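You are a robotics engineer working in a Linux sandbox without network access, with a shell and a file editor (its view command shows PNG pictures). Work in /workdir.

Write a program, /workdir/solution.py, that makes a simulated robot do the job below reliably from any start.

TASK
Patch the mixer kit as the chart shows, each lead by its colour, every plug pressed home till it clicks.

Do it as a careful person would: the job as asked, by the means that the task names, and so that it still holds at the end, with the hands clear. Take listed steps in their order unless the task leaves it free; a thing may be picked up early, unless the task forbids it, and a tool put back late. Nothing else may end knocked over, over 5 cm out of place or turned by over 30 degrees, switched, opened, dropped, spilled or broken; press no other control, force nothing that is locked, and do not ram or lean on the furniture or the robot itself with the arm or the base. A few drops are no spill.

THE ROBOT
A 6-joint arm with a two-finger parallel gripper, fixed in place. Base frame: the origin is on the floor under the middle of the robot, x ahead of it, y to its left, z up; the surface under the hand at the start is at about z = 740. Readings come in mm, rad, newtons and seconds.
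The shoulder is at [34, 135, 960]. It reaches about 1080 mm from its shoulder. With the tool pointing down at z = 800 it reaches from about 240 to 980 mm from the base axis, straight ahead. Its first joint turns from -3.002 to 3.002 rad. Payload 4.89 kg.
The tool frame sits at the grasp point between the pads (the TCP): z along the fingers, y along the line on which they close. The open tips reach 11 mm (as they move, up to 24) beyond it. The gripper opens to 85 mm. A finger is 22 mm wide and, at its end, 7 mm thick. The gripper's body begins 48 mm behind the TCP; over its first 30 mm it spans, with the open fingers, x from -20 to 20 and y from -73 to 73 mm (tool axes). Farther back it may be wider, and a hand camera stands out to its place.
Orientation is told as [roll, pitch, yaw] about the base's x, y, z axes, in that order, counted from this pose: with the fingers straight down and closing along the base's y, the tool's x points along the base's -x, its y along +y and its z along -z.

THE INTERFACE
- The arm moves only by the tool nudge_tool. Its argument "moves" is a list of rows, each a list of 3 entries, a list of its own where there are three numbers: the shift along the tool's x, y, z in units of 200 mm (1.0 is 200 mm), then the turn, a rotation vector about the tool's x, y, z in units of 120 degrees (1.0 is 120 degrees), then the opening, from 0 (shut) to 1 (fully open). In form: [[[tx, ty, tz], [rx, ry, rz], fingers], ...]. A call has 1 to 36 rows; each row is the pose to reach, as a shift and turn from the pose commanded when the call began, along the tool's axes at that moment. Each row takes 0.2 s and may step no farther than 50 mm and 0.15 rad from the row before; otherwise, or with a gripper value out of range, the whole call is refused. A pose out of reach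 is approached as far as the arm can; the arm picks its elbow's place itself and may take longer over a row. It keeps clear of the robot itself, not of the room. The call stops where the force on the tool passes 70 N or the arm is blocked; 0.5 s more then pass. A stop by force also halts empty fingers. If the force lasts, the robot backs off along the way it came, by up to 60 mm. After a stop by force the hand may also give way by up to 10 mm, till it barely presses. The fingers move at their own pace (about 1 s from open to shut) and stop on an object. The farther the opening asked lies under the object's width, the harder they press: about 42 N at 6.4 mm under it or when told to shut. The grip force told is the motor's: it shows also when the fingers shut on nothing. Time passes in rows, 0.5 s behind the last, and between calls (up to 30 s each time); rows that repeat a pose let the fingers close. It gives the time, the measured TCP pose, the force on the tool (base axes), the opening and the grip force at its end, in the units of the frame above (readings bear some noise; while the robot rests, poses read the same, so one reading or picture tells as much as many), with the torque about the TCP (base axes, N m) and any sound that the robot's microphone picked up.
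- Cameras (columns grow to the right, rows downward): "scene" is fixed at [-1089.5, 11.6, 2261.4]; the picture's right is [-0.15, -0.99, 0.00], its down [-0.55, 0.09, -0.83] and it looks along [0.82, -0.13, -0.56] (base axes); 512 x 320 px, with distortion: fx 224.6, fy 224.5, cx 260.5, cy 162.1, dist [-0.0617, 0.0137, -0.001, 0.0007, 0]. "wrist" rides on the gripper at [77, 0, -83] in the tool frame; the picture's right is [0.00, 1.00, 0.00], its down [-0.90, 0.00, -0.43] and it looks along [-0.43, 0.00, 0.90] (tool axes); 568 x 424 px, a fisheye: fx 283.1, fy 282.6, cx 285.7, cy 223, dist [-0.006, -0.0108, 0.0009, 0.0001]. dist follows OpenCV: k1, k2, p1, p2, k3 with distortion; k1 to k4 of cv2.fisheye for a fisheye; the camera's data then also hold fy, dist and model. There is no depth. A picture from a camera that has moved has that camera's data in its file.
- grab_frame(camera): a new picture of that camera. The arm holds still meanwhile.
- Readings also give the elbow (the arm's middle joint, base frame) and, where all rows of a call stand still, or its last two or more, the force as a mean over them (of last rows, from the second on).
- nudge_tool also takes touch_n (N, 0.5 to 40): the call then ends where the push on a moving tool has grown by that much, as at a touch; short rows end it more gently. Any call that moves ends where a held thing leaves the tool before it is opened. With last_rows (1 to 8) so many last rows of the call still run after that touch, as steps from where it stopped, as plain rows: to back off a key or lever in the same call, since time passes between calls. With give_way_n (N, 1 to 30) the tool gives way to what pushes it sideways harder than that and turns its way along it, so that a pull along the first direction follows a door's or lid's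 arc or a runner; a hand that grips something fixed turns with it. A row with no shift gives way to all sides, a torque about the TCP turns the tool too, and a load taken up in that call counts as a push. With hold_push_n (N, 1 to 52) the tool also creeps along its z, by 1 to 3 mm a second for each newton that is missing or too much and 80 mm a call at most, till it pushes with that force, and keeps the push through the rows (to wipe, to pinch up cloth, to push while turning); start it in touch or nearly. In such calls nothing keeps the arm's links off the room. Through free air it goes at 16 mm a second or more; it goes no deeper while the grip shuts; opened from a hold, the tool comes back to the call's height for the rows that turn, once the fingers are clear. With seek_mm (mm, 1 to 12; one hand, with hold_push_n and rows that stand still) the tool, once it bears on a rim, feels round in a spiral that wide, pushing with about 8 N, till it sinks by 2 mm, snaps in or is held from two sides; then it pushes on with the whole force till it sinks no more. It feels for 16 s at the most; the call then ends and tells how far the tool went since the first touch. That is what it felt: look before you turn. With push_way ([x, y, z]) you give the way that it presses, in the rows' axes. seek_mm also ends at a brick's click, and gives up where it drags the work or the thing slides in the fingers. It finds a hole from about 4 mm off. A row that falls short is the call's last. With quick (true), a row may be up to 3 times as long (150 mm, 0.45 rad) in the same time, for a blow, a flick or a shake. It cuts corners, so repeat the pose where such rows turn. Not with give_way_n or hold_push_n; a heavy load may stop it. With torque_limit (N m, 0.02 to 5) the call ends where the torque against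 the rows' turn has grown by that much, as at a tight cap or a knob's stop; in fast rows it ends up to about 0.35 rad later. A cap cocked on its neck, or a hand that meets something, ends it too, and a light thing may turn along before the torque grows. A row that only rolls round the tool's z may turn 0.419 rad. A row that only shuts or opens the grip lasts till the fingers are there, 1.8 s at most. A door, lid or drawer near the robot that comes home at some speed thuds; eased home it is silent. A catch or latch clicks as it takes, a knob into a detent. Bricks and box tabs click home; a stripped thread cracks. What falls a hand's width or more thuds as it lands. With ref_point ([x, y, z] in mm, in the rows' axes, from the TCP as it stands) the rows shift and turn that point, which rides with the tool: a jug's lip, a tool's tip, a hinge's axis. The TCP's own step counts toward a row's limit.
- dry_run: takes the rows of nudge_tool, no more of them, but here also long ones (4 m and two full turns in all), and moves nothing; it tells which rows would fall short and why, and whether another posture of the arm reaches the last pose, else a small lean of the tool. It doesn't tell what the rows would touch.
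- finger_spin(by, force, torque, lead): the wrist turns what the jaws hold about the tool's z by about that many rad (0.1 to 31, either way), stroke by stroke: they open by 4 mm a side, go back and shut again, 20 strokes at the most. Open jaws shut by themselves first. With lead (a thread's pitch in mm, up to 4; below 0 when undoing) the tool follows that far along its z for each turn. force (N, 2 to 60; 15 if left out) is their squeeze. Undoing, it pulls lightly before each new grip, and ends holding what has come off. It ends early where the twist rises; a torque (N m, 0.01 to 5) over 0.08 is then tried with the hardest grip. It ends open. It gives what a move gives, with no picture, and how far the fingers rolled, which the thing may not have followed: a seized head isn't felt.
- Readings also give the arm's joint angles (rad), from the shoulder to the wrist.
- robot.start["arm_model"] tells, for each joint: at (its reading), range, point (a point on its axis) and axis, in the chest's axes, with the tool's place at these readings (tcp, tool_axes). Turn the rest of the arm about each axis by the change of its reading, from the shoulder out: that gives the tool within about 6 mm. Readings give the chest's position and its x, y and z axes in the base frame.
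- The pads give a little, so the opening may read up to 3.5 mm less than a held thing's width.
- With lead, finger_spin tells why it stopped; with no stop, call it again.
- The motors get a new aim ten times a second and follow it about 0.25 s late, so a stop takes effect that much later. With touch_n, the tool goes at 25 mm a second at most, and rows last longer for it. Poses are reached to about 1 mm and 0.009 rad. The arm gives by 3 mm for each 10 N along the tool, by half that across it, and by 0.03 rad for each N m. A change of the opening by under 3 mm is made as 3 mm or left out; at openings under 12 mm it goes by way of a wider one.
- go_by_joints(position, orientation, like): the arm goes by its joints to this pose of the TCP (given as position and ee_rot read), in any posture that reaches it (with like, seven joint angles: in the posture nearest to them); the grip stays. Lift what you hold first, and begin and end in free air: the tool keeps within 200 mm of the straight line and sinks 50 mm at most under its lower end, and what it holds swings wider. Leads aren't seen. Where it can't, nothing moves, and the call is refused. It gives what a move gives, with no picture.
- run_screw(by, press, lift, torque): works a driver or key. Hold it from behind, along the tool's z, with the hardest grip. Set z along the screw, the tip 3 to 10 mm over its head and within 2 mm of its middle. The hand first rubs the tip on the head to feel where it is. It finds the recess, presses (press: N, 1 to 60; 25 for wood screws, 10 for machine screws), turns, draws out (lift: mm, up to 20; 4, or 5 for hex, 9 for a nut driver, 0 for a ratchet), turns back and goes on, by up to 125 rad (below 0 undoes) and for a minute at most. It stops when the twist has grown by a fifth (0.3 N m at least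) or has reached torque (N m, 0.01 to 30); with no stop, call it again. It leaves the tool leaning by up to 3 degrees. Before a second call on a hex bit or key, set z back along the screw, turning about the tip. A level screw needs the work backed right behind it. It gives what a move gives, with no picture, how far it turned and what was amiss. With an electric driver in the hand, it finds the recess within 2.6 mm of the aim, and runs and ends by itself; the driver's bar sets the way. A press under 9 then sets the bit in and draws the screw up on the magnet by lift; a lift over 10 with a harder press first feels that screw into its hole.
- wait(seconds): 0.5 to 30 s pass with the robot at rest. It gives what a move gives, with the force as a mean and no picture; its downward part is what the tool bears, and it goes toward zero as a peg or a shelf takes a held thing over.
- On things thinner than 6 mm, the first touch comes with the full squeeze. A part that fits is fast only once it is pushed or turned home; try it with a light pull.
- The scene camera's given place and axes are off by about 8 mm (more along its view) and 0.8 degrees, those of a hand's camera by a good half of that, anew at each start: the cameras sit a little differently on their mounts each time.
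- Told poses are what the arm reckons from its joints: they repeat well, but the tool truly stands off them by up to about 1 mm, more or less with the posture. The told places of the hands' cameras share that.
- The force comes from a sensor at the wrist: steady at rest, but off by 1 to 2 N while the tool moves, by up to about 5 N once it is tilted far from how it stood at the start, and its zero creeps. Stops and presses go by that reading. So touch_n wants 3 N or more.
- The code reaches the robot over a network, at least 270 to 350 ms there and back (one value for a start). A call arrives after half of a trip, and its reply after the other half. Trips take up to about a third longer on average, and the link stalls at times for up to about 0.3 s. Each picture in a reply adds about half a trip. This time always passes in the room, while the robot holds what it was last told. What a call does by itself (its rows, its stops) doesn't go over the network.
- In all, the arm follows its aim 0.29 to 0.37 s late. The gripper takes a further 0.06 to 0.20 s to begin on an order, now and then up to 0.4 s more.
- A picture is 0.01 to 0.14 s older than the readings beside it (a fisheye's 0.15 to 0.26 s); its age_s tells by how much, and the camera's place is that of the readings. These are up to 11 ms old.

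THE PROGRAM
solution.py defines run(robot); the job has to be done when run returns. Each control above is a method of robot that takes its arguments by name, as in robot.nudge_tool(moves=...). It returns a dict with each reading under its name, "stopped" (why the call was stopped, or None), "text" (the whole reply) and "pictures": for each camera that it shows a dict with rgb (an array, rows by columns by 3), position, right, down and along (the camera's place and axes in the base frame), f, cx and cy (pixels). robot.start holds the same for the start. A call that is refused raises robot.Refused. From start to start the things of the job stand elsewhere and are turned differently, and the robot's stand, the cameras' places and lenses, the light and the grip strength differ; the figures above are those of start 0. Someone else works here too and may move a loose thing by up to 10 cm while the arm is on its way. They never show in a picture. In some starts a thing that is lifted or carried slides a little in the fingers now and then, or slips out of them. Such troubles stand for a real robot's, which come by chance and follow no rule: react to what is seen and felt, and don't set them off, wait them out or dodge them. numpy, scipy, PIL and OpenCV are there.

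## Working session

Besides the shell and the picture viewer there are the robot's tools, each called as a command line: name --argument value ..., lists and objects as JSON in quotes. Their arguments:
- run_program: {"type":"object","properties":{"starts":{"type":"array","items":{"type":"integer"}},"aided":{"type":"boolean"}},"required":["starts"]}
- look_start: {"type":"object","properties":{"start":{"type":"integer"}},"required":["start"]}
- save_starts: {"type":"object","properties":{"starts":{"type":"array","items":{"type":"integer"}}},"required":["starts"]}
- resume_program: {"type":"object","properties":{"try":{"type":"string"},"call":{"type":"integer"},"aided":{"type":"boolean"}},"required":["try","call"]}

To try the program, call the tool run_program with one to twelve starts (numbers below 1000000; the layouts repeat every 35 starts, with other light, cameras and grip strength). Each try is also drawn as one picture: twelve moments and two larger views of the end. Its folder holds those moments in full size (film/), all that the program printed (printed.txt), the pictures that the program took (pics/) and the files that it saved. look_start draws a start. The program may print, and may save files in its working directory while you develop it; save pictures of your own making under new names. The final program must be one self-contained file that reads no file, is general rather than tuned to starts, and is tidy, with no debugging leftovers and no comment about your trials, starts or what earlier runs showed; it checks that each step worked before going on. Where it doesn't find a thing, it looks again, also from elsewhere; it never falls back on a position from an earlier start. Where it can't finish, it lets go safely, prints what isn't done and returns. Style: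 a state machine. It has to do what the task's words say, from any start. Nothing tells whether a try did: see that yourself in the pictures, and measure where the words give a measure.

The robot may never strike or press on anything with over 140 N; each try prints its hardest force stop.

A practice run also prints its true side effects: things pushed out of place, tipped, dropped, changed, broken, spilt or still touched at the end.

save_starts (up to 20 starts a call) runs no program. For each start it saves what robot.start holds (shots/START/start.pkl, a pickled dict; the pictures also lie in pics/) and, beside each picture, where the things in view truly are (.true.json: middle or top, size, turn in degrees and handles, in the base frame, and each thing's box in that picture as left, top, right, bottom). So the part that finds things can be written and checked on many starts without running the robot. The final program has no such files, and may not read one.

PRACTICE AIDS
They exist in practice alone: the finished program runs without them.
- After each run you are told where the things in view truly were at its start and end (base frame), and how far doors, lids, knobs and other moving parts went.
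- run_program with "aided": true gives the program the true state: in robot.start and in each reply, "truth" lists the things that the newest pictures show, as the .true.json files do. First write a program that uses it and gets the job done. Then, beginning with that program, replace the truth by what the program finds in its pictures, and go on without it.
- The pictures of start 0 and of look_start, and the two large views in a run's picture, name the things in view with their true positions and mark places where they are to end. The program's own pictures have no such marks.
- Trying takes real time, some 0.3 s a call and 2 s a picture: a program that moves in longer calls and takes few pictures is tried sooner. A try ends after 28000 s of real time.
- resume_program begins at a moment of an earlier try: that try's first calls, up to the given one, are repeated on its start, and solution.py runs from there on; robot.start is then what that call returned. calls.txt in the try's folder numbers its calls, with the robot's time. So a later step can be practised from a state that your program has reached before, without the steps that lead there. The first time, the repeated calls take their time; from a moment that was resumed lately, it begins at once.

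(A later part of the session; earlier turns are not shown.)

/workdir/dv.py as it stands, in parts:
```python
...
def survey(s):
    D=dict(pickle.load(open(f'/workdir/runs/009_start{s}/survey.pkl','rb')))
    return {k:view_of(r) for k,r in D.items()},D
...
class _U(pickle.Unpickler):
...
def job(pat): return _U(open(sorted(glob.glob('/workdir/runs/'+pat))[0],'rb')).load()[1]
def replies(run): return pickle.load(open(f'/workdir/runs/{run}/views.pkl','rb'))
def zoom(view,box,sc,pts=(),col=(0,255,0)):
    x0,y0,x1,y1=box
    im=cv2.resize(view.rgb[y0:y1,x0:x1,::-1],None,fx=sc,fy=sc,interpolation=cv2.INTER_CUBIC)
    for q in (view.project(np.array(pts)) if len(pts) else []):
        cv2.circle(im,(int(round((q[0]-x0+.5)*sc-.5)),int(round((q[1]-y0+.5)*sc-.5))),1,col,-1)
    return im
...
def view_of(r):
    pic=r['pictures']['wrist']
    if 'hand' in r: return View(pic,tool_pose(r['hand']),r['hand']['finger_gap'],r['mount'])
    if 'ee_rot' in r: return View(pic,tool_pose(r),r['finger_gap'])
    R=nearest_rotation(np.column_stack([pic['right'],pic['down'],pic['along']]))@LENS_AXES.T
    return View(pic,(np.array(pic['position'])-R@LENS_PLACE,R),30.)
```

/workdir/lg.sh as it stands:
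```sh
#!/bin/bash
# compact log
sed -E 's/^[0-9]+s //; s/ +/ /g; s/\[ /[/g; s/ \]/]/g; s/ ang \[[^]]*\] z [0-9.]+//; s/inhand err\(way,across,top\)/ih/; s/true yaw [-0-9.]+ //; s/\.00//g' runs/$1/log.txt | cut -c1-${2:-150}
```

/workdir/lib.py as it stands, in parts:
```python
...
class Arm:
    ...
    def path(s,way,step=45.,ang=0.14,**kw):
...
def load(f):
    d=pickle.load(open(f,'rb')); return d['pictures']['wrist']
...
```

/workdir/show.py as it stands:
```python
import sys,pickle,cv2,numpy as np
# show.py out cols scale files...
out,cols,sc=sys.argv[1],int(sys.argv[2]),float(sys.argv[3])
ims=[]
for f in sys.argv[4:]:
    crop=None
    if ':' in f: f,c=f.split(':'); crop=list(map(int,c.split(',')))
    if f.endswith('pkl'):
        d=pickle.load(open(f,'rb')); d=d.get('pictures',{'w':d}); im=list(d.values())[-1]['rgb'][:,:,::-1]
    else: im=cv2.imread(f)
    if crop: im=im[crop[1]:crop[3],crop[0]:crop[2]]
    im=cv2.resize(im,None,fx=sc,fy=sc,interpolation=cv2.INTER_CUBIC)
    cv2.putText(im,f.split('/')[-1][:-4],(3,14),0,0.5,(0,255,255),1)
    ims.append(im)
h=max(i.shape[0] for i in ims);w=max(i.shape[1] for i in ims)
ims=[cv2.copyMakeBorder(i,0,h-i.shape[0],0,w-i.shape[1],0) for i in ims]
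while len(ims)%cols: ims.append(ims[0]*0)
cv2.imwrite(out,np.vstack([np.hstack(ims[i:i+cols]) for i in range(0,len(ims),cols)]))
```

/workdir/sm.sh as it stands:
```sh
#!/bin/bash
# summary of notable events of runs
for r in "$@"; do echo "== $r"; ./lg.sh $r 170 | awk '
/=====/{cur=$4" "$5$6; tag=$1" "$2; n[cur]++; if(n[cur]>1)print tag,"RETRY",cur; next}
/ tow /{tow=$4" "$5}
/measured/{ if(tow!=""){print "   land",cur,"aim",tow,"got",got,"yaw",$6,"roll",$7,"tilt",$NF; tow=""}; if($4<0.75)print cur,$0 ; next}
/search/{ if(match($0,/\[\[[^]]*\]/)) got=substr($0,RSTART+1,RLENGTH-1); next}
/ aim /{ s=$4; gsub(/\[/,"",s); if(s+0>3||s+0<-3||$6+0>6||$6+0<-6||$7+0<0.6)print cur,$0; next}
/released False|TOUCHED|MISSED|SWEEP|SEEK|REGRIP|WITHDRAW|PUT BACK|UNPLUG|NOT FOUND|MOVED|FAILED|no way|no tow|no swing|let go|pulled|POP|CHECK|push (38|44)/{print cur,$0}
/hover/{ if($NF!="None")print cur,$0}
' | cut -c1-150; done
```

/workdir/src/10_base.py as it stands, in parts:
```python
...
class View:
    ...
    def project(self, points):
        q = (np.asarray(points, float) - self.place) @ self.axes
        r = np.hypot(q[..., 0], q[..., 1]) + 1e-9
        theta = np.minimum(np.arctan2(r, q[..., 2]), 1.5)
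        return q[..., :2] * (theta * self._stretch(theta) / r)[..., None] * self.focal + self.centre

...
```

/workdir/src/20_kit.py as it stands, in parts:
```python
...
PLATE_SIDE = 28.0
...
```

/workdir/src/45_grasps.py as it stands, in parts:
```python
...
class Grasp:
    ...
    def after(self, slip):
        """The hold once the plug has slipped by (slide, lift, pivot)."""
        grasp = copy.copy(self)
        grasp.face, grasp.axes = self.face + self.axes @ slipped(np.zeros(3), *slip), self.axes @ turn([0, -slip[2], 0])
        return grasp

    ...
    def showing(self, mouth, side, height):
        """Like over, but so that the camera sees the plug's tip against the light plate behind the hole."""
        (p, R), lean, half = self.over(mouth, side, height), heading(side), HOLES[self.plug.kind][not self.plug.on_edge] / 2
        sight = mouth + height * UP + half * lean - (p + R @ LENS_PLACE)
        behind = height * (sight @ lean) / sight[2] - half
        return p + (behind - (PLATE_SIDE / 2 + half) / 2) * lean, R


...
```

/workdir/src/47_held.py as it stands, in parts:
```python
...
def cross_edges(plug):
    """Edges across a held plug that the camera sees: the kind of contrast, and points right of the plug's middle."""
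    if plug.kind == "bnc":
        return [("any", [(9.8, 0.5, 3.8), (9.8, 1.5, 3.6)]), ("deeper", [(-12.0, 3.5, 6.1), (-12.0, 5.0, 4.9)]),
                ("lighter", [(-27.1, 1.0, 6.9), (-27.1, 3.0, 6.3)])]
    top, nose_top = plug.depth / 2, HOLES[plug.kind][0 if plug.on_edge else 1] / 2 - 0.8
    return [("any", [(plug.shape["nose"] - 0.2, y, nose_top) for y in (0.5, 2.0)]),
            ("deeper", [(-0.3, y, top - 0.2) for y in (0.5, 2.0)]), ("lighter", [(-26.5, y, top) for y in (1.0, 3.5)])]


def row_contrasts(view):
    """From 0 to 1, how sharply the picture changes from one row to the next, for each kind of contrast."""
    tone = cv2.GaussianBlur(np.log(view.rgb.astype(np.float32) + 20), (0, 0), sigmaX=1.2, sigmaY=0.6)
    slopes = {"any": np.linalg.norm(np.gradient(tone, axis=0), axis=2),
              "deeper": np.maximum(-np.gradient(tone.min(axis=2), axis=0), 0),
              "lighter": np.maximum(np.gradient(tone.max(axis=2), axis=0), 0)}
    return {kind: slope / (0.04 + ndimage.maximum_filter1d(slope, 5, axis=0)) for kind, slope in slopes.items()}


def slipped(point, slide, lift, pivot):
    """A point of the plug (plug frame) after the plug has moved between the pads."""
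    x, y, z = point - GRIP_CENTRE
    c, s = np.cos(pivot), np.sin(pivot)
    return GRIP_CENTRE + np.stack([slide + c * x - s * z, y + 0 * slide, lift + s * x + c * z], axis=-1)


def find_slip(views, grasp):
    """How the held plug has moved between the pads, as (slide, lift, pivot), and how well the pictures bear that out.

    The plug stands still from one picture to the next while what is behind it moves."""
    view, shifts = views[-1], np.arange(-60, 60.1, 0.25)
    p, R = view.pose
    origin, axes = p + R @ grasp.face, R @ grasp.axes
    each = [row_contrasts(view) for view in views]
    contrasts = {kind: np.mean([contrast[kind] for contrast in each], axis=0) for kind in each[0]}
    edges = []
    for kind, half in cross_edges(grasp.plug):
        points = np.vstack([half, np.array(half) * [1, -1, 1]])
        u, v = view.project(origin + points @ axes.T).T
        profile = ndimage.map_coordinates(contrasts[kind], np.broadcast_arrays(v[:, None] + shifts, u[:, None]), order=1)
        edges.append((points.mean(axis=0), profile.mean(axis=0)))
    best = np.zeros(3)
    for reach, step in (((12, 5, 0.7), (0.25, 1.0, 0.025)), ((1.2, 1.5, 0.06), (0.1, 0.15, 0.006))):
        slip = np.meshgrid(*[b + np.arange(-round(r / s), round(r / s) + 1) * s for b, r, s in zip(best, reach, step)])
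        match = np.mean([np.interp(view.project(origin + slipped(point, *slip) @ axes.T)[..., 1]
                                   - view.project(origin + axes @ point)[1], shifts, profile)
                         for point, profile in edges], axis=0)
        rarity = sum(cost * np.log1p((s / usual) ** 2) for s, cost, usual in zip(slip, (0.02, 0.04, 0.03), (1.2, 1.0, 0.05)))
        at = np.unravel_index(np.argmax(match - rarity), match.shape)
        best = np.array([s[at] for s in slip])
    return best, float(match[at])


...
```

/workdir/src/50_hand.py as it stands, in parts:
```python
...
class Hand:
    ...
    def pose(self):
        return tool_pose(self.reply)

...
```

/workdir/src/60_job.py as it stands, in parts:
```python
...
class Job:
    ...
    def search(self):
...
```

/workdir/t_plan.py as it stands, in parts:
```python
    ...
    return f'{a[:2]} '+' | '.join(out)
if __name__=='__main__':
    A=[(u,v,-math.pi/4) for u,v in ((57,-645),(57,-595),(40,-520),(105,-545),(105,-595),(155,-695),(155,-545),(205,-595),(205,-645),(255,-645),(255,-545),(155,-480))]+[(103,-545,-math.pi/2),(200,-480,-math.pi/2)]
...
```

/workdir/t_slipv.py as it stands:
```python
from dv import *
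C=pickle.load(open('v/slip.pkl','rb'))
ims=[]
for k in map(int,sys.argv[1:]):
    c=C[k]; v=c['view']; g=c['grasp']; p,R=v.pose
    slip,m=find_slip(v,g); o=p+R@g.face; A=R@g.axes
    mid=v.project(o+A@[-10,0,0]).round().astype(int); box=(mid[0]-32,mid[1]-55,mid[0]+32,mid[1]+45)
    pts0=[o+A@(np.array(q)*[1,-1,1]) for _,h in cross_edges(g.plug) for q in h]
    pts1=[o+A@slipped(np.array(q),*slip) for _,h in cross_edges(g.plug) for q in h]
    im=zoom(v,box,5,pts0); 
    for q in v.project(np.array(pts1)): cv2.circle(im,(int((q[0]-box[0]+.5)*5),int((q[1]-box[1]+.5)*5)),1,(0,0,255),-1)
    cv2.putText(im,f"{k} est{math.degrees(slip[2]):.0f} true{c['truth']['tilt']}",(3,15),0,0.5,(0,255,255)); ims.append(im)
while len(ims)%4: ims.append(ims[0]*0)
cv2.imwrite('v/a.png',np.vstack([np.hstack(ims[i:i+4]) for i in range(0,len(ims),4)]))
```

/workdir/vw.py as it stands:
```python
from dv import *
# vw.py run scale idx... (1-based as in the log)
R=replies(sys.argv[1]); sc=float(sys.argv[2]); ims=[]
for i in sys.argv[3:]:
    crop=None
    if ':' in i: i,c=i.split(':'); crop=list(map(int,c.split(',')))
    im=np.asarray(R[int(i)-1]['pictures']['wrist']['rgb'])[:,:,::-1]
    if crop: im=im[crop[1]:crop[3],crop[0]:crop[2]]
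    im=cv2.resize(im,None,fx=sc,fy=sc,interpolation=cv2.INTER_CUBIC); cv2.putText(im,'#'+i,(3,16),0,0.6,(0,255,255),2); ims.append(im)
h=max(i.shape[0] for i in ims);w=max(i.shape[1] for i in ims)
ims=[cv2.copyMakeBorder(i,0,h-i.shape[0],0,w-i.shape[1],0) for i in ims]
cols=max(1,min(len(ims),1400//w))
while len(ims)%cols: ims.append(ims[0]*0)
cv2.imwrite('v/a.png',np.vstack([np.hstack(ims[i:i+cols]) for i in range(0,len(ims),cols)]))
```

run_program --starts '[6,8,11,15]' --aided true

```text
start 6: the program ran to its end; ended at 673 s after 350 calls; force stops 0; side effects: none; picture: runs/027_start6/film.png
truly, at the start (base frame, mm): red lead middle [219.0, 726.0, 743.0]; red plug middle [290.0, 631.0, 747.0], turned -132.0 degrees; red plug middle [320.0, 663.0, 747.0], turned -133.0 degrees; yellow lead middle [285.0, 782.0, 743.0]; yellow plug middle [389.0, 724.0, 747.0], turned -109.0 degrees; yellow plug middle [403.0, 766.0, 747.0], turned -109.0 degrees; blue lead middle [112.0, 603.0, 743.0]; blue plug middle [202.0, 526.0, 747.0], turned -120.0 degrees; blue plug middle [224.0, 564.0, 747.0], turned -120.0 degrees; black lead middle [842.0, 172.0, 743.0]; black plug middle [735.0, 222.0, 746.0], turned 54.0 degrees; black plug middle [760.0, 258.0, 746.0], turned 54.0 degrees; green lead middle [740.0, 32.0, 743.0]; green plug middle [685.0, 139.0, 746.0], turned 17.0 degrees; green plug middle [727.0, 151.0, 746.0], turned 17.0 degrees
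truly, at the end (base frame, mm): red lead middle [450.0, 492.0, 806.0]; red plug middle [346.0, 496.0, 795.0], turned 44.0 degrees; red plug middle [509.0, 507.0, 807.0], turned -130.0 degrees; yellow lead middle [498.0, 447.0, 808.0]; yellow plug middle [402.0, 439.0, 795.0], turned 46.0 degrees; yellow plug middle [546.0, 470.0, 807.0], turned -118.0 degrees; blue lead middle [508.0, 457.0, 836.0]; blue plug middle [459.0, 383.0, 795.0], turned 132.0 degrees; blue plug middle [472.0, 543.0, 807.0], turned 51.0 degrees; black lead middle [592.0, 355.0, 858.0]; black plug middle [520.0, 322.0, 796.0], turned 135.0 degrees; black plug middle [587.0, 429.0, 808.0], turned 136.0 degrees; green lead middle [611.0, 297.0, 879.0]; green plug middle [580.0, 261.0, 794.0], turned 135.0 degrees; green plug middle [628.0, 388.0, 806.0], turned -45.0 degrees; patch chart middle [707.0, 658.0, 873.0], turned -39.0 degrees
END 10

start 8: the program ran to its end; ended at 712 s after 373 calls; force stops 0; side effects: none; picture: runs/027_start8/film.png
truly, at the start (base frame, mm): red lead middle [222.0, 768.0, 745.0]; yellow lead middle [263.0, 843.0, 743.0]; blue lead middle [176.0, 763.0, 743.0]; black lead middle [837.0, 220.0, 743.0]; black plug middle [751.0, 302.0, 746.0], turned 36.0 degrees; black plug middle [787.0, 328.0, 746.0], turned 36.0 degrees; green lead middle [649.0, 89.0, 743.0]; green plug middle [592.0, 195.0, 746.0], turned 18.0 degrees; green plug middle [633.0, 209.0, 746.0], turned 18.0 degrees
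truly, at the end (base frame, mm): red lead middle [446.0, 562.0, 808.0]; red plug middle [345.0, 567.0, 795.0], turned 54.0 degrees; red plug middle [509.0, 577.0, 807.0], turned -160.0 degrees; yellow lead middle [501.0, 500.0, 817.0]; yellow plug middle [402.0, 510.0, 795.0], turned 46.0 degrees; yellow plug middle [546.0, 540.0, 807.0], turned -164.0 degrees; blue lead middle [518.0, 547.0, 831.0]; blue plug middle [459.0, 454.0, 795.0], turned 141.0 degrees; blue plug middle [473.0, 613.0, 807.0], turned 54.0 degrees; black lead middle [525.0, 502.0, 823.0]; black plug middle [520.0, 393.0, 796.0], turned 136.0 degrees; black plug middle [587.0, 500.0, 808.0], turned -44.0 degrees; green lead middle [658.0, 383.0, 829.0]; green plug middle [628.0, 458.0, 806.0], turned 135.0 degrees; green plug middle [580.0, 332.0, 794.0], turned 134.0 degrees; patch chart middle [740.0, 602.0, 873.0], turned -47.0 degrees
END 10

start 11: the program ran to its end; ended at 899 s after 454 calls; force stops 0; side effects: none; picture: runs/027_start11/film.png
truly, at the start (base frame, mm): red lead middle [300.0, 827.0, 743.0]; red plug middle [325.0, 711.0, 747.0], turned -157.0 degrees; red plug middle [365.0, 728.0, 747.0], turned -157.0 degrees; yellow lead middle [412.0, 885.0, 743.0]; yellow plug middle [480.0, 788.0, 747.0], turned -134.0 degrees; yellow plug middle [511.0, 820.0, 747.0], turned -134.0 degrees; blue lead middle [166.0, 620.0, 743.0]; blue plug middle [270.0, 562.0, 747.0], turned -109.0 degrees; blue plug middle [284.0, 604.0, 747.0], turned -109.0 degrees; black lead middle [862.0, 211.0, 744.0]; black plug middle [804.0, 314.0, 746.0], turned 21.0 degrees; black plug middle [846.0, 329.0, 746.0], turned 19.0 degrees; green lead middle [839.0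, 141.0, 744.0]; green plug middle [737.0, 207.0, 746.0], turned 49.0 degrees; green plug middle [768.0, 237.0, 747.0], turned 47.0 degrees
truly, at the end (base frame, mm): red lead middle [517.0, 551.0, 811.0]; red plug middle [580.0, 577.0, 807.0], turned -85.0 degrees; red plug middle [417.0, 566.0, 795.0], turned 36.0 degrees; yellow lead middle [588.0, 524.0, 823.0]; yellow plug middle [618.0, 540.0, 809.0], turned -127.0 degrees; yellow plug middle [474.0, 510.0, 795.0], turned 50.0 degrees; blue lead middle [570.0, 533.0, 842.0]; blue plug middle [529.0, 453.0, 795.0], turned 137.0 degrees; blue plug middle [543.0, 614.0, 807.0], turned -137.0 degrees; black lead middle [602.0, 502.0, 837.0]; black plug middle [658.0, 499.0, 808.0], turned 136.0 degrees; black plug middle [591.0, 393.0, 796.0], turned 135.0 degrees; green lead middle [727.0, 387.0, 827.0]; green plug middle [698.0, 458.0, 806.0], turned 135.0 degrees; green plug middle [651.0, 332.0, 794.0], turned 135.0 degrees; patch chart middle [789.0, 649.0, 873.0], turned -51.0 degrees
END 10

start 15: the program ran to its end; ended at 830 s after 441 calls; force stops 0; side effects: none; picture: runs/027_start15/film.png
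truly, at the start (base frame, mm): red lead middle [270.0, 669.0, 743.0]; red plug middle [330.0, 567.0, 747.0], turned -139.0 degrees; red plug middle [363.0, 596.0, 747.0], turned -139.0 degrees; yellow lead middle [524.0, 732.0, 743.0]; yellow plug middle [581.0, 627.0, 747.0], turned -141.0 degrees; yellow plug middle [615.0, 654.0, 747.0], turned -141.0 degrees; blue lead middle [185.0, 450.0, 743.0]; blue plug middle [256.0, 356.0, 747.0], turned -133.0 degrees; blue plug middle [286.0, 388.0, 747.0], turned -133.0 degrees; black lead middle [850.0, 68.0, 743.0]; black plug middle [801.0, 176.0, 746.0], turned 14.0 degrees; black plug middle [844.0, 186.0, 746.0], turned 14.0 degrees
truly, at the end (base frame, mm): red lead middle [520.0, 421.0, 806.0]; red plug middle [417.0, 425.0, 795.0], turned 45.0 degrees; red plug middle [581.0, 435.0, 807.0], turned -139.0 degrees; yellow lead middle [574.0, 371.0, 808.0]; yellow plug middle [473.0, 368.0, 795.0], turned 47.0 degrees; yellow plug middle [617.0, 398.0, 807.0], turned -144.0 degrees; blue lead middle [562.0, 417.0, 834.0]; blue plug middle [543.0, 473.0, 807.0], turned -112.0 degrees; blue plug middle [530.0, 312.0, 795.0], turned 135.0 degrees; black lead middle [623.0, 315.0, 839.0]; black plug middle [591.0, 251.0, 796.0], turned 134.0 degrees; black plug middle [658.0, 358.0, 808.0], turned 136.0 degrees; green lead middle [728.0, 243.0, 829.0]; green plug middle [699.0, 317.0, 806.0], turned 135.0 degrees; green plug middle [652.0, 190.0, 794.0], turned 135.0 degrees; patch chart middle [839.0, 494.0, 873.0], turned -35.0 degrees
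END 10
```

```bash
cd /workdir; ./sm.sh 027_start6 027_start8 027_start11 027_start15 | sed -E 's/stopped in row.*/stopped/'; ./lg.sh 027_start11 150 | sed -E 's/stopped in row.*/stopped/' | awk '/===== yellow IN 3/{f=1} /===== red/{f=0} f' | grep -v rolls
```

```text
== 027_start6
   land green NETWORK aim [426.3 -290.1 got [428. -279.] yaw -87.79 roll 0.80 tilt 90
   land black PROGRAM aim [340.3 -290.1 got [314. -147.] yaw -93.49 roll -1.82 tilt 83
black PROGRAM #37 c149 released False [0.6 -0.3 -0.9] None 133.83
   land yellow IN3 aim [-14.3 -290.1 got [107. -187.] yaw -106.84 roll 0.02 tilt 90
   land red IN2 aim [94.3 -290.1 got [162. -188.] yaw -82.03 roll 0.01 tilt 85
   land blue IN1 aim [254.3 -290.1 got [285. -144.] yaw -54.13 roll 0.02 tilt 76
== 027_start8
   land green NETWORK aim [426.3 -290.1 got [408. -94.] yaw -91.91 roll 90.54 tilt 90
   land black PROGRAM aim [340.3 -290.1 got [346. -159.] yaw -87.29 roll 1.16 tilt 87
   land yellow CAMERAB aim [174.3 -290.1 got [-140. 174.] yaw [-0.7 roll 0.5 tilt one
yellow CAMERAB #41 c166 hover -180 0 [-0.7 0.5 -2.] stopped
#42 c171 RETRY yellow CAMERAB
   land yellow IN3 aim [80. -290. got [170. -215.] yaw -92.37 roll 0 tilt 78
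   land red IN2 aim [94.3 -290.1 got [151. -166.] yaw -74.74 roll -0.02 tilt 78
red IN2 #70 c286 aim [0.1 0.] 6.42 0.74 | ih [0.9 -0. 0.4] tilt 6
blue CAMERAC #77 c318 aim [0.9 0.3] 9 0.85 | ih [0.1 0.3 0.1] tilt 1
blue CAMERAC #77 c322 MISSED 1
blue CAMERAC #79 c328 aim [0.8 0.1] 7.16 0.82 | ih [0.3 -0.5 -0.2] tilt 10
   land blue CAMERAC aim [254.3 -290.1 got [-148. -22.] yaw -1. roll -5.7] tilt one
== 027_start11
   land green NETWORK aim [426.3 -290.1 got [435. -117.] yaw -68.19 roll 91.10 tilt 84
black ENCODER #27 c105 let go 3.60 None
#28 c110 RETRY black ENCODER
black ENCODER #34 c133 MISSED 1
   land black PROGRAM aim [340.3 -290.1 got [322. -273.] yaw -96.17 roll 1.41 tilt 90
yellow CAMERAB #47 c189 no way
yellow CAMERAB #47 c189 TRAVEL FAILED None
#47 c189 RETRY yellow CAMERAB
yellow CAMERAB #51 c206 let go 14 stopped
#52 c211 RETRY yellow CAMERAB
yellow CAMERAB #56 c225 TOUCHED [-0.2 -0. 3.] [2.2 -2. 2.6]
   land yellow IN3 aim [174.3 -290.1 got [122. -141.] yaw -89.13 roll 0.01 tilt 80
yellow IN3 #64 c263 TOUCHED [-0.4 -0.7 0.7] [-0.7 0.9 0.8]
yellow IN3 #66 c273 SWEEP 1
yellow IN3 #68 c289 push 38 9.72 [1.3 1.2] [5.6 -6.5 36.7] None
yellow IN3 #68 c290 push 44 10.17 [1.2 1.5] [6. -8.4 43.] None
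yellow IN3 #68 c294 REGRIP 14.40 [0.8 0.4 3.9]
red CAMERAA #73 c322 let go 14.40 stopped
#74 c327 RETRY red CAMERAA
   land red IN2 aim [94.3 -290.1 got [70. -131.] yaw -82.84 roll 0.01 tilt 78
   land blue IN1 aim [254.3 -290.1 got [324. -128.] yaw -63.53 roll 0 tilt 81
== 027_start15
   land green NETWORK aim [426.3 -290.1 got [445. -160.] yaw -70.09 roll 12.60 tilt 82
green NETWORK #22 c78 aim [-0.2 0.1] 7.51 0.81 | ih [-0.3 -0.3 1.1] tilt 8
black ENCODER #29 c112 MISSED 1
   land black PROGRAM aim [340.3 -290.1 got [358. -130.] yaw -93.34 roll -7.48 tilt 90
black PROGRAM #38 c150 MISSED 1
black PROGRAM #40 c159 MISSED 2
black PROGRAM #42 c168 MISSED 3
black PROGRAM #42 c172 WITHDRAW 20 [-0.9 0.5 0.9]
black PROGRAM #42 c172 PUT BACK True
black PROGRAM #42 c175 let go 20 stopped
#43 c180 RETRY black PROGRAM
   land yellow IN3 aim [174.3 -290.1 got [250. -203.] yaw -77.83 roll 0 tilt 82
yellow IN3 #72 c291 aim [-2.2 -0.1] 7.85 0.67 | ih [-0.8 -0.1 -1.1] tilt 10
yellow IN3 #72 c293 MISSED 1
yellow IN3 #74 c299 aim [-2.1 -0.3] 11.80 0.73 | ih [-1.4 -0.2 -1.3] tilt 5
   land red IN2 aim [94.3 -290.1 got [167. -177.] yaw -77.54 roll 0.01 tilt 83
red IN2 #89 c365 aim [-1.4 0.1] 6.47 0.72 | ih [-0.9 -0.4 -1.6] tilt 6
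   land blue IN1 aim [254.3 -290.1 got [240. -112.] yaw -95.31 roll 0 tilt 76
#59 c247 ===== yellow IN 3
#60 c250 search [169.9 -276.8] [[139. -1.]] []
#61 c253 search [160. -120.] [[122. -141.] [121. 126.]] [2.11]
#63 c259 measured 1 2 -89.13 0.01 | err [-0.8 0.2 -0.5] tilt 80
#63 c259 litter 0 1.40
#63 c259 grasp 60 30 False False
#64 c263 TOUCHED [-0.4 -0.7 0.7] [-0.7 0.9 0.8]
#64 c265 gripped 14.40 38.70 | err [-0.6 0.3 -0.3] tilt 80
#64 c267 hover 180 14 [1. -0.8 1.2] None
#66 c271 aim [-0.3 0.1] 1.43 0.76 | ih [0.1 -0.3 0.5] tilt 1
#66 c271 mouth False [0. 0. 0.]
#66 c273 enter -3.93 [1.2 -0.2 2.8]
#66 c273 SWEEP 1
#68 c281 aim [-0.3 0.1] 1.43 0.78 | ih [0.9 0. -0.4] tilt 0
#68 c281 mouth False [0. 0. 0.]
#68 c283 enter 3.32 [1.8 0.4 2.2]
#68 c284 push 14 5.07 [0.1 0.4] [1.7 -2.7 13.] None
#68 c285 push 20 6.18 [-0. 0.7] [1.9 -4.1 18.9] None
#68 c286 push 26 6.62 [0.3 1.2] [2.2 -5.1 25.1] None
#68 c287 push 26 7.02 [1. 1.3] [4.9 -3.5 25.1] None
#68 c288 push 32 8.62 [1.6 1.2] [5.2 -4.8 30.9] None
#68 c289 push 38 9.72 [1.3 1.2] [5.6 -6.5 36.7] None
#68 c290 push 44 10.17 [1.2 1.5] [6. -8.4 43.] None
#68 c294 REGRIP 14.40 [0.8 0.4 3.9]
#68 c295 push 14 10.13 [0. 0.9] [-0.6 -1.3 12.6] None
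#68 c296 push 20 10.78 [-0.1 0.8] [-0.5 -2.8 19.1] None
#68 c297 push 26 11.34 [0. 0.9] [-0.2 -4.2 25.1] None
#68 c298 push 26 11.44 [0. 0.9] [-0.2 -3.7 25.7] None
#68 c299 push 32 11.80 [0.1 0.9] [-0. -6.2 31.7] snap
#69 c305 released True [1.2 -0.7 1.1] None 227.73
```

```bash
cd /workdir && grep -n "pop\|snap\|thud" runs/027_start11/replies.txt | cut -c1-200; python - <<'EOF'
from dv import *
R=replies('027_start11')
last=None
for i,r in enumerate(R):
    T=[t for t in r['truth'] if t['name']=='yellow plug' and abs(t['centre'][0]-617)<6 and abs(t['centre'][1]-540)<6]
    if T and (T[0]['centre'],T[0]['tilt'])!=last:
        last=(T[0]['centre'],T[0]['tilt']); print(i,r['call'],T[0]['centre'],T[0]['tilt'],T[0]['yaw'])
EOF
```

```text
23:51 nudge_tool 8 [0. 0. 0.] {'hold_push_n': 20} | [639.7, 320.0, 812.5] [-0.7, -3.5, 19.5] 14.8 snap None []
40:81 nudge_tool 8 [0. 0. 0.] {'hold_push_n': 20} | [687.4, 469.9, 823.9] [-2.5, -5.8, 21.0] 12.7 snap None []
76:144 nudge_tool 8 [0. 0. 0.] {'hold_push_n': 26} | [581.0, 402.2, 811.5] [-3.4, -5.8, 24.8] 12.0 snap None []
93:174 nudge_tool 8 [0. 0. 0.] {'hold_push_n': 20} | [644.7, 486.6, 823.4] [-1.6, -1.8, 19.8] 20.0 snap None []
128:240 nudge_tool 8 [0. 0. 0.] {'hold_push_n': 26} | [456.7, 527.2, 809.5] [-4.0, -5.4, 26.5] 14.0 snap None []
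170:299 nudge_tool 8 [0. 0. 0.] {'hold_push_n': 32} | [604.1, 553.6, 821.3] [-4.4, -4.4, 31.7] 14.4 snap None []
198:352 nudge_tool 8 [ 0.3 -0.  -0.2] {'hold_push_n': 14} | [405.2, 577.7, 812.0] [0.3, -2.6, 11.3] 14.0 snap None []
215:382 nudge_tool 8 [0. 0. 0.] {'hold_push_n': 20} | [568.0, 589.8, 823.7] [-2.0, -4.9, 19.2] 14.4 snap None []
232:413 nudge_tool 8 [-0.1  0.   0. ] {'hold_push_n': 14} | [517.8, 441.8, 811.2] [0.2, -1.3, 12.7] 14.4 snap None []
250:446 nudge_tool 8 [0. 0. 0.] {'hold_push_n': 20} | [531.3, 626.3, 823.5] [-2.2, -3.4, 19.8] 14.4 snap None []
64 269 [616.0, 540.0, 841.0] 1 -127.0
65 271 [615.0, 542.0, 827.0] 1 -127.0
66 279 [617.0, 540.0, 841.0] 0 -127.0
67 281 [615.0, 541.0, 827.0] 0 -127.0
68 305 [618.0, 540.0, 809.0] 3 -127.0
```

```bash
cd /workdir && python vw.py 027_start11 3 64:190,120,380,300 65:190,120,380,300 66:190,120,380,300 67:190,120,380,300 && ls runs/027_start11/snap* | tail -8 && python show.py v/b.png 2 1.4 runs/027_start11/snap07.png runs/027_start11/snap12.png
```

```text
runs/027_start11/snap05.png
runs/027_start11/snap06.png
runs/027_start11/snap07.png
runs/027_start11/snap08.png
runs/027_start11/snap09.png
runs/027_start11/snap10.png
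runs/027_start11/snap11.png
runs/027_start11/snap12.png
```

View /workdir/v/a.png

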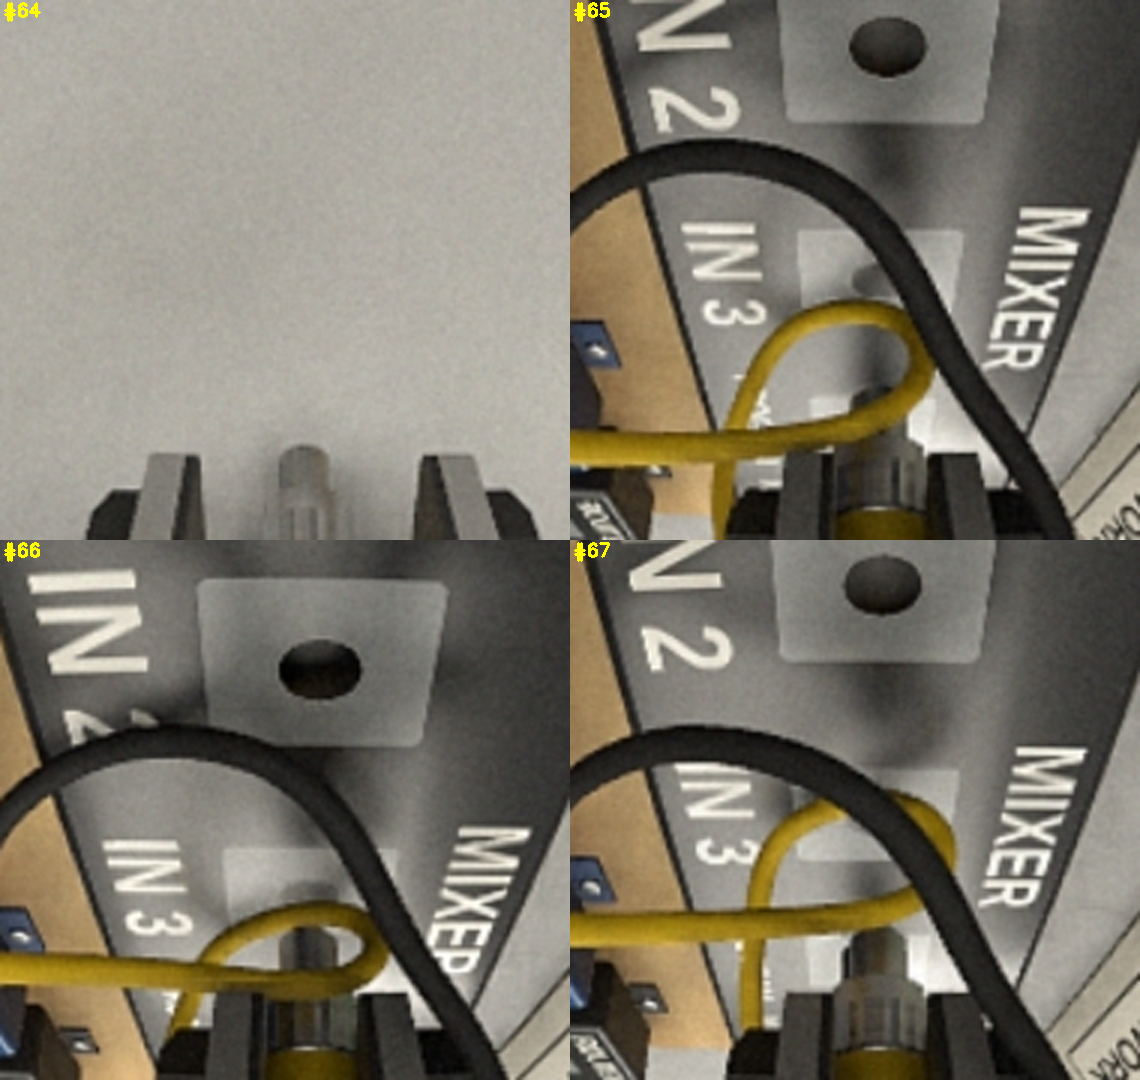

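```bash
cd /workdir && cat > t_slip.py <<'EOF'
from dv import *
from dv import _U
import os
def cases(pats=('02[7-9]_start*','0[3-9][0-9]_start*')):
    out=[]
    for run in sorted(sum([glob.glob('/workdir/runs/'+p) for p in pats],[])):
        run=os.path.basename(run)
        fs=sorted(glob.glob(f'/workdir/runs/{run}/st*_aim.pkl'),key=lambda f:int(os.path.basename(f)[2:].split('_')[0]))
        if not fs or not os.path.exists(f'/workdir/runs/{run}/views.pkl'): continue
        Rs=replies(run)
        for f in fs:
            n=int(os.path.basename(f)[2:].split('_')[0])
            i=next((i for i,r in enumerate(Rs) if r['call']>n),None)
            if i is None or Rs[i]['call']>n+3 or not Rs[i+1].get('truth'): continue
            j=_U(open(f,'rb')).load()[1]; r=Rs[i+1]; v=view_of(r); g=j.grasp
            p,R=v.pose; way=R@g.axes[:,0]; c=p+R@g.face+way*(g.plug.shape['nose']-40)/2
            T=[t for t in r['truth'] if t['name']==g.plug.colour+' plug']
            if not T: continue
            t=min(T,key=lambda t:np.linalg.norm(np.array(t['centre'])-c))
            out.append(dict(run=run,i=i,views=[view_of(Rs[i]),v],view=v,grasp=g,truth=t,err=(np.array(t['centre'])-c)@R@g.axes,side=j.side,socket=j.socket,kit=j.kit,way=way))
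    return out
if __name__=='__main__':
    if len(sys.argv)>1: C=pickle.load(open('v/slip.pkl','rb'))
    else: C=cases(); pickle.dump(C,open('v/slip.pkl','wb'))
    print(len(C)); E=[]
    for k,c in enumerate(C):
        slip,m=find_slip(c['views'],c['grasp']); R=c['view'].pose[1]; w=R@c['grasp'].after(slip).axes[:,0]
        est=math.degrees(math.acos(-w[2])); E.append(est-c['truth']['tilt'])
        if abs(est-c['truth']['tilt'])>2.5:
            print(k,c['run'],c['i'],c['socket'],c['grasp'].plug.colour,'slip',slip[:2].round(1),round(math.degrees(slip[2]),1),round(m,2),'est',round(est),'true',c['truth']['tilt'],c['err'].round(1))
    print('rms',np.sqrt(np.mean(np.square(E))))
EOF
python t_slip.py; sed -i 's/find_slip(v,g)/find_slip(c["views"],g)/' t_slipv.py;  ./lg.sh 027_start15 150 | sed -E 's/stopped in row.*/stopped/' | awk '/===== black PROGRAM/{f=1} /===== yellow/{f=0} f' | grep -v rolls | head -24; sed -n '/^14[5-9] /p' runs/027_start6/replies.txt | cut -c1-330
```

```text
48
35 027_start6 69 CAMERA C blue slip [1.  0.2] 4.6 0.72 est 5 true 0 [0.3 0.2 0.3]
45 027_start8 75 CAMERA C blue slip [0.9 0.3] 9.0 0.85 est 9 true 1 [0.1 0.3 0.1]
46 027_start8 77 CAMERA C blue slip [0.8 0.2] 7.2 0.82 est 2 true 10 [ 0.3 -0.5 -0.2]
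rms 1.995013194508473
#32 c128 ===== black PROGRAM
#33 c131 search [335.9 -276.8] [[358. -130.]] [24.70]
#35 c137 measured 0.93 2 -93.34 -7.48 | err [0.1 -0.3 -0.8] tilt 90
#35 c137 litter 0 5.71
#35 c137 grasp 45 32 False False
#36 c142 gripped 20 29.60 | err [0.1 -0.3 0.1] tilt 90
#36 c144 hover -90 20 [-1.3 0. 0.5] None
#38 c148 aim [-0.1 0.] 1.03 0.86 | ih [-0.1 -0. 0.] tilt 1
#38 c148 mouth True [0.3 -0. -0.1]
#38 c150 enter 1.35 [-2.1 -0.2 1.1]
#38 c150 MISSED 1
#40 c156 aim [-0.1 0.] 0.69 0.77 | ih [-0.1 0.1 -0.5] tilt 1
#40 c156 mouth True [0.1 2.9 -1.1]
#40 c158 enter -1.29 [-1. -0.1 1.1]
#40 c159 SEEK 1.15 [-0.6 -2. -1.1] stopped
#40 c159 MISSED 2
#42 c165 aim [-0.1 0.] 1.15 0.77 | ih [-0.5 0. 0.3] tilt 2
#42 c165 mouth True [0.3 3.5 -1.1]
#42 c167 enter -1.07 [-0.9 -0.8 1.4]
#42 c168 SEEK 1.19 [-0.5 -1.8 -1.2] stopped
#42 c168 MISSED 3
#42 c172 WITHDRAW 20 [-0.9 0.5 0.9]
#42 c172 PUT BACK True
#42 c175 let go 20 stopped
145 nudge_tool 1 [0. 0. 0.] {} | [600.0, 442.6, 821.6] [0.3, -0.5, 0.3] 34.1 None None []
146 nudge_tool 34 [ -77.3    0.3 -136.8] {'touch_n': 5} | [622.3, 465.4, 874.0] [0.6, -0.3, -0.9] 34.1 None None ['out of reach, approached as far as the arm can: row 15 (row 15: joint 3 at its end (1 is at the shoulder); short by 6.0 mm and 0.0 rad)']
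148 nudge_tool 25 [-236.6  -57.4 -117.8] {} | [509.5, 433.3, 1117.8] [0.0, -0.1, -0.4] 30.0 None None []
```

```bash
cd /workdir && cat > t_ent.py <<'EOF'
import glob,re,sys,collections
rows=collections.defaultdict(list)
for f in sorted(sum([glob.glob(f'runs/{p}/log.txt') for p in sys.argv[1:]],[])):
    L=open(f).read().split('\n'); kind=None
    for i,l in enumerate(L):
        if '=====' in l: c=l.split('=====')[1].split()[0]; kind={'green':'rj','black':'hdmi'}.get(c,'bnc')
        if ' enter ' in l:
            d=float(l.split('enter')[1].split()[0]); seq=[]
            for m in L[i+1:i+14]:
                if ' push ' in m: t=m.split('push')[1].split(); seq.append(f"{float(t[0]):.0f}:{float(t[1]):.1f}"+('*' if 'snap' in m else ''))
                elif 'SEEK' in m: seq.append('S%.1f'%float(m.split('SEEK')[1].split()[0]))
                elif 'MISSED' in m: seq.append('M'); break
                elif 'SWEEP' in m: seq.append('W'); break
                else: break
            rows[kind].append((d,' '.join(seq),f.split('/')[1]))
for k,v in rows.items():
    print(k,len(v),'click force',sorted(collections.Counter(s.split()[-1].split(':')[0] for d,s,_ in v if s.endswith('*')).items()))
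    for d,s,r in sorted(v):
        if d<2.2 or 'M' in s or re.search(r'(32|38|44):',s): print('  ',d,s,r[1:].replace('start',''))
EOF
python t_ent.py '02[2-9]_*'
```

```text
rj 26 click force [('14', 8), ('20', 16), ('26', 1)]
   0.79 M 25_6
hdmi 48 click force [('14', 1), ('20', 14), ('26', 12), ('44', 1)]
   -3.82 W 25_2
   -3.8 W 25_2
   -2.23 S0.9 M 25_2
   -2.02 S0.8 M 25_2
   -1.38 M 25_2
   -1.38 S2.2 14:2.4 20:2.5 M 25_2
   -1.29 S1.1 M 27_15
   -1.07 S1.2 M 27_15
   -0.91 M 27_15
   -0.6 M 25_5
   -0.05 S3.3 14:4.5 20:8.9* 22_2
   -0.03 M 25_2
   0.07 M 22_2
   0.19 S3.2 14:4.7 20:5.8 26:10.0* 22_3
   0.37 M 27_11
   0.73 M 22_3
   1.33 S5.1 14:5.6 20:5.7 26:8.0 26:8.5 32:10.0 38:10.7 44:12.1* 25_2
   1.35 M 27_15
   1.53 14:4.2 20:8.5* 25_6
   1.57 14:3.1 20:8.5* 25_5
   1.62 14:2.8 20:4.4 26:8.3* 27_11
   1.63 14:3.6 20:8.5* 25_7
   1.65 14:4.2 20:5.5 26:7.0 26:8.3 32:9.6 38:10.0 44:11.8 25_2
   1.68 14:3.1 20:8.3* 22_4
   1.7 14:3.9 20:6.5 26:7.4* 25_2
   1.78 14:2.1 20:2.1 M 25_2
   1.78 14:3.3 20:8.7* 25_6
   1.8 14:2.1 20:2.4 M 22_2
   1.94 14:3.8 20:4.8 26:9.2* 22_3
   2.0 14:3.5 20:4.4 26:8.7* 22_4
   2.03 14:3.9 20:9.1* 27_6
   2.11 14:4.5 20:5.7 26:9.7* 25_5
   2.18 14:4.0 20:8.8* 27_11
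   2.18 14:4.6 20:8.8* 22_2
   2.25 14:2.5 20:2.5 M 25_2
   2.6 14:2.6 20:2.7 M 25_2
bnc 81 click force [('14', 21), ('20', 28), ('26', 18)]
   -4.01 W 25_5
   -3.93 W 27_11
   -3.7 W 22_2
   -3.39 W 22_2
   -0.52 M 25_7
   -0.19 M 25_2
   -0.16 S5.7 14:6.4 20:10.4* 27_8
   -0.1 S4.3 14:5.2 20:5.6 26:10.2* 27_15
   0.02 M 25_5
   0.09 M 22_3
   0.29 M 25_7
   0.35 S5.0 14:5.5 20:6.0 26:10.2* 25_5
   0.52 M 27_15
   0.74 M 22_4
   1.43 M 25_5
   1.69 14:1.8 20:1.8 M 27_8
   2.02 14:4.4 20:5.2 26:10.4* 25_5
   2.14 14:4.4 20:6.1 26:10.7* 27_6
   3.32 14:5.1 20:6.2 26:6.6 26:7.0 32:8.6 38:9.7 44:10.2 27_11
```

```bash
cd /workdir && cat > t_slipv.py <<'EOF'
from dv import *
C=pickle.load(open('v/slip.pkl','rb'))
ims=[]
for k in map(int,sys.argv[1:]):
  c=C[k]; g=c['grasp']; slip,m=find_slip(c["views"],g)
  for v in c['views']:
    p,R=v.pose; o=p+R@g.face; A=R@g.axes
    mid=v.project(o+A@[-10,0,0]).round().astype(int); box=(mid[0]-32,mid[1]-55,mid[0]+32,mid[1]+45)
    pts0=[o+A@(np.array(q)*[1,-1,1]) for _,h in cross_edges(g.plug) for q in h]
    pts1=[o+A@slipped(np.array(q),*slip) for _,h in cross_edges(g.plug) for q in h]
    im=zoom(v,box,4,pts0); 
    for q in v.project(np.array(pts1)): cv2.circle(im,(int((q[0]-box[0]+.5)*4),int((q[1]-box[1]+.5)*4)),1,(0,0,255),-1)
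    cv2.putText(im,f"{k} est{math.degrees(slip[2]):.0f} true{c['truth']['tilt']}",(3,15),0,0.5,(0,255,255)); ims.append(im)
while len(ims)%4: ims.append(ims[0]*0)
cv2.imwrite('v/a.png',np.vstack([np.hstack(ims[i:i+4]) for i in range(0,len(ims),4)]))
EOF
python t_slipv.py 35 45 46 20
```

```text
(no output)
```

View /workdir/v/a.png

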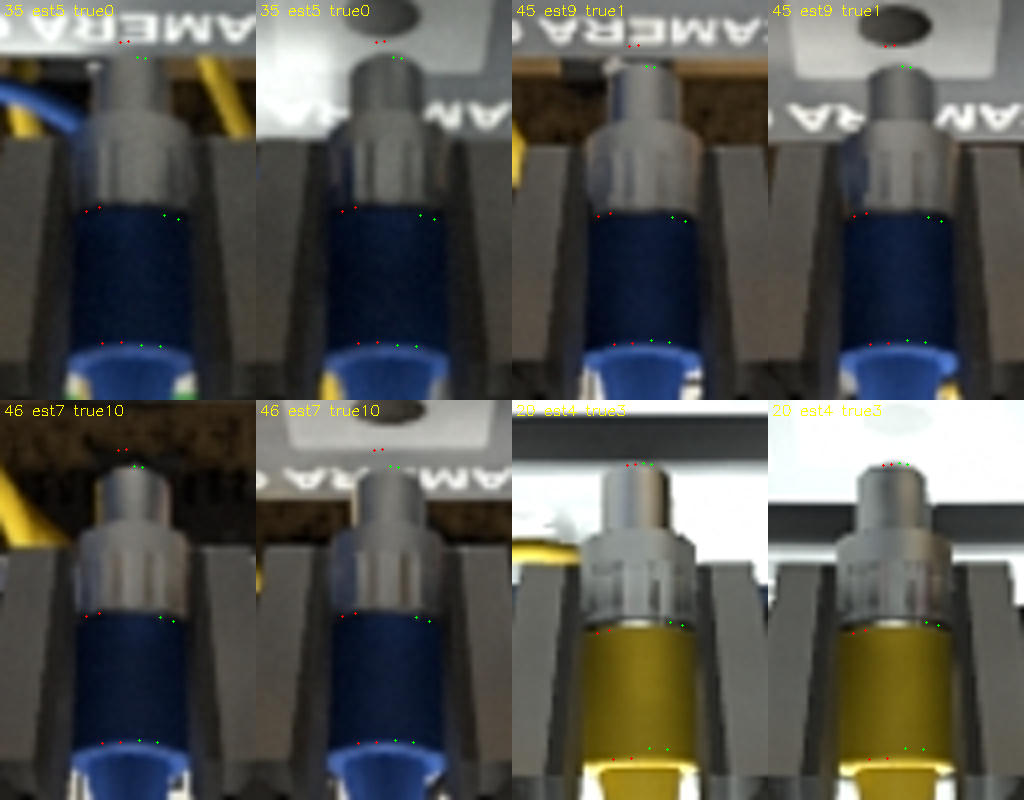

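```bash
cd /workdir && cat > t_sheet.py <<'EOF'
from dv import *
C=pickle.load(open('v/slip.pkl','rb'))
sel=[c for c in C if c['grasp'].plug.kind==sys.argv[1]][int(sys.argv[2]):][:12]
ims=[]
for c in sel:
    v=c['view']; g=c['grasp']; p,R=v.pose; o=p+R@g.face; A=R@g.axes
    mid=v.project(o+A@[-10,0,0]).round().astype(int); box=(mid[0]-32,mid[1]-60,mid[0]+32,mid[1]+45)
    slip,m=find_slip(c['views'],g)
    im=zoom(v,box,3,[o+A@slipped(np.array(q),*slip) for _,h in cross_edges(g.plug) for q in h]); cv2.putText(im,f"e{math.degrees(slip[2]):.0f} t{c['truth']['tilt']}",(3,15),0,0.5,(0,255,255)); ims.append(im)
while len(ims)%6: ims.append(ims[0]*0)
cv2.imwrite(sys.argv[3],np.vstack([np.hstack(ims[i:i+6]) for i in range(0,len(ims),6)]))
EOF
python t_sheet.py rj45 2 v/c.png; python t_sheet.py hdmi 1 v/d.png; python -c "
import cv2,numpy as np
cv2.imwrite('v/a.png',np.vstack([cv2.imread('v/c.png'),cv2.imread('v/d.png')]))"
```

```text
(no output)
```

View /workdir/v/a.png

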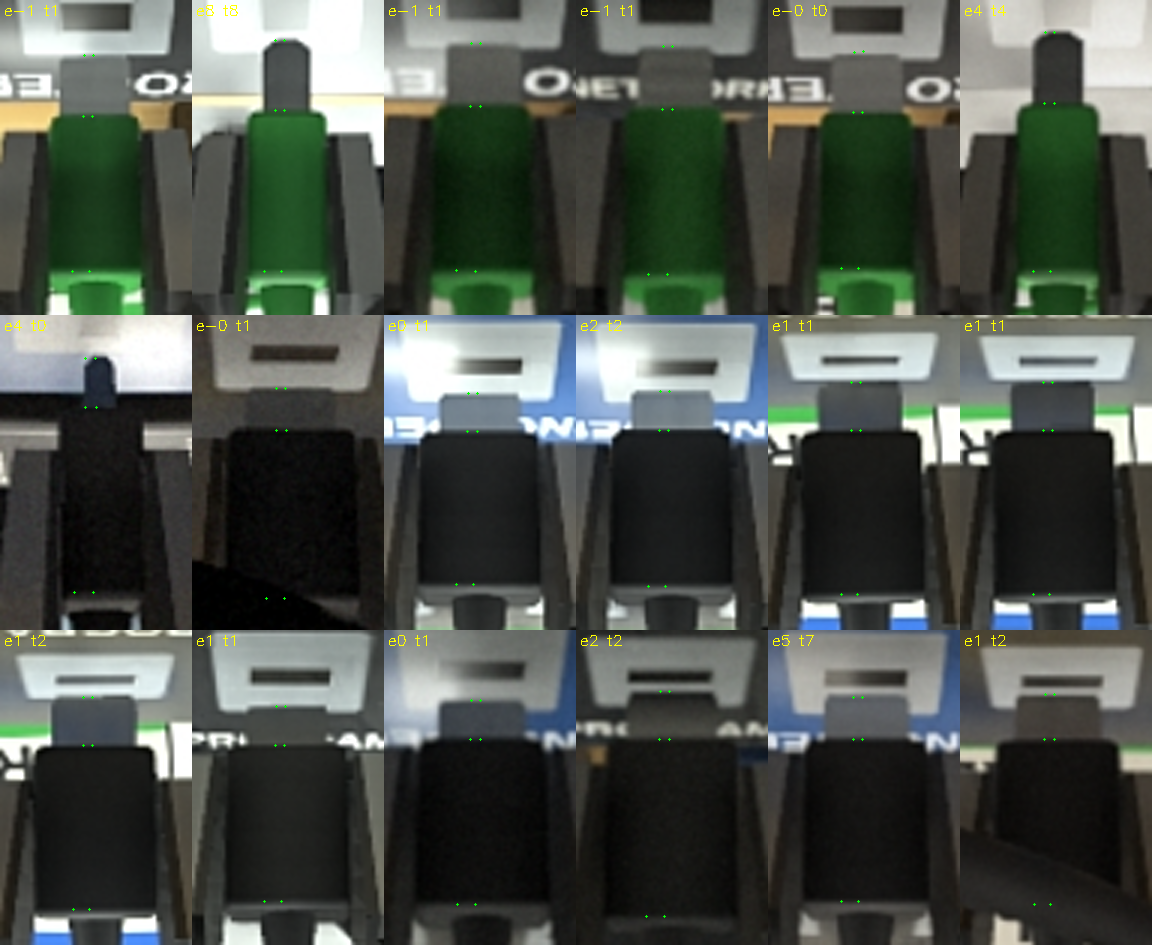

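```bash
cd /workdir && python - <<'EOF'
def sub(p, old, new):
    s=open(p).read(); assert s.count(old)>=1, old[:60]; open(p,'w').write(s.replace(old,new))
H='src/47_held.py'
sub(H,'''    return {kind: slope / (0.04''','''    return {kind: slope / (0.04''')
sub(H,'''    slopes = {"any": np.linalg.norm(np.gradient(tone, axis=0), axis=2),
''','''    slopes = {"any": np.linalg.norm(np.gradient(tone, axis=0), axis=2),
              "darker": 2 * np.maximum(-np.gradient(tone.mean(axis=2), axis=0), 0),
''')
sub(H,"np.float32) + 20)","np.float32) + 35)")
sub(H,'''    The plug stands still from one picture to the next while what is behind it moves."""''','''    The plug stands still from the one picture to the other while what is behind it moves;
    the second one has the tip against the light plate."""''')
sub(H,'''    each = [row_contrasts(view) for view in views]
    contrasts = {kind: np.mean([contrast[kind] for contrast in each], axis=0) for kind in each[0]}
''','''    first, second = [row_contrasts(view) for view in views]
    contrasts = {kind: (first[kind] + second[kind]) / 2 for kind in ("deeper", "lighter")}
    contrasts["tip"] = np.sqrt((first["any"] + 0.2) * (second["darker"] + 0.2)) - 0.2
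''')
sub(H,'("any", [(9.8','("tip", [(9.8'); sub(H,'("any", [(plug.shape','("tip", [(plug.shape')
sub('src/45_grasps.py',"(behind - (PLATE_SIDE / 2 + half) / 2) * lean","(behind - half - 2.5) * lean")
EOF
python t_slip.py c; sed -i 's/(-12.0, 3.5, 6.1), (-12.0, 5.0, 4.9)/(-11.7, 3.5, 6.1), (-11.7, 5.0, 4.9)/' src/47_held.py; python t_slip.py c
```

```text
48
26 027_start15 101 IN 1 blue slip [0.  0.4] 2.9 0.68 est 3 true 0 [-0.5 -0.7  0.3]
46 027_start8 77 CAMERA C blue slip [0.7 0.4] 6.5 0.8 est 3 true 10 [ 0.3 -0.5 -0.2]
rms 1.447318510645996
48
21 027_start15 70 IN 3 yellow slip [-2.2  0. ] 6.8 0.63 est 7 true 10 [-0.8 -0.1 -1.1]
26 027_start15 101 IN 1 blue slip [0.  0.3] 2.9 0.72 est 3 true 0 [-0.5 -0.7  0.3]
46 027_start8 77 CAMERA C blue slip [0.8 0.2] 6.8 0.79 est 2 true 10 [ 0.3 -0.5 -0.2]
rms 1.5409456714421934
```

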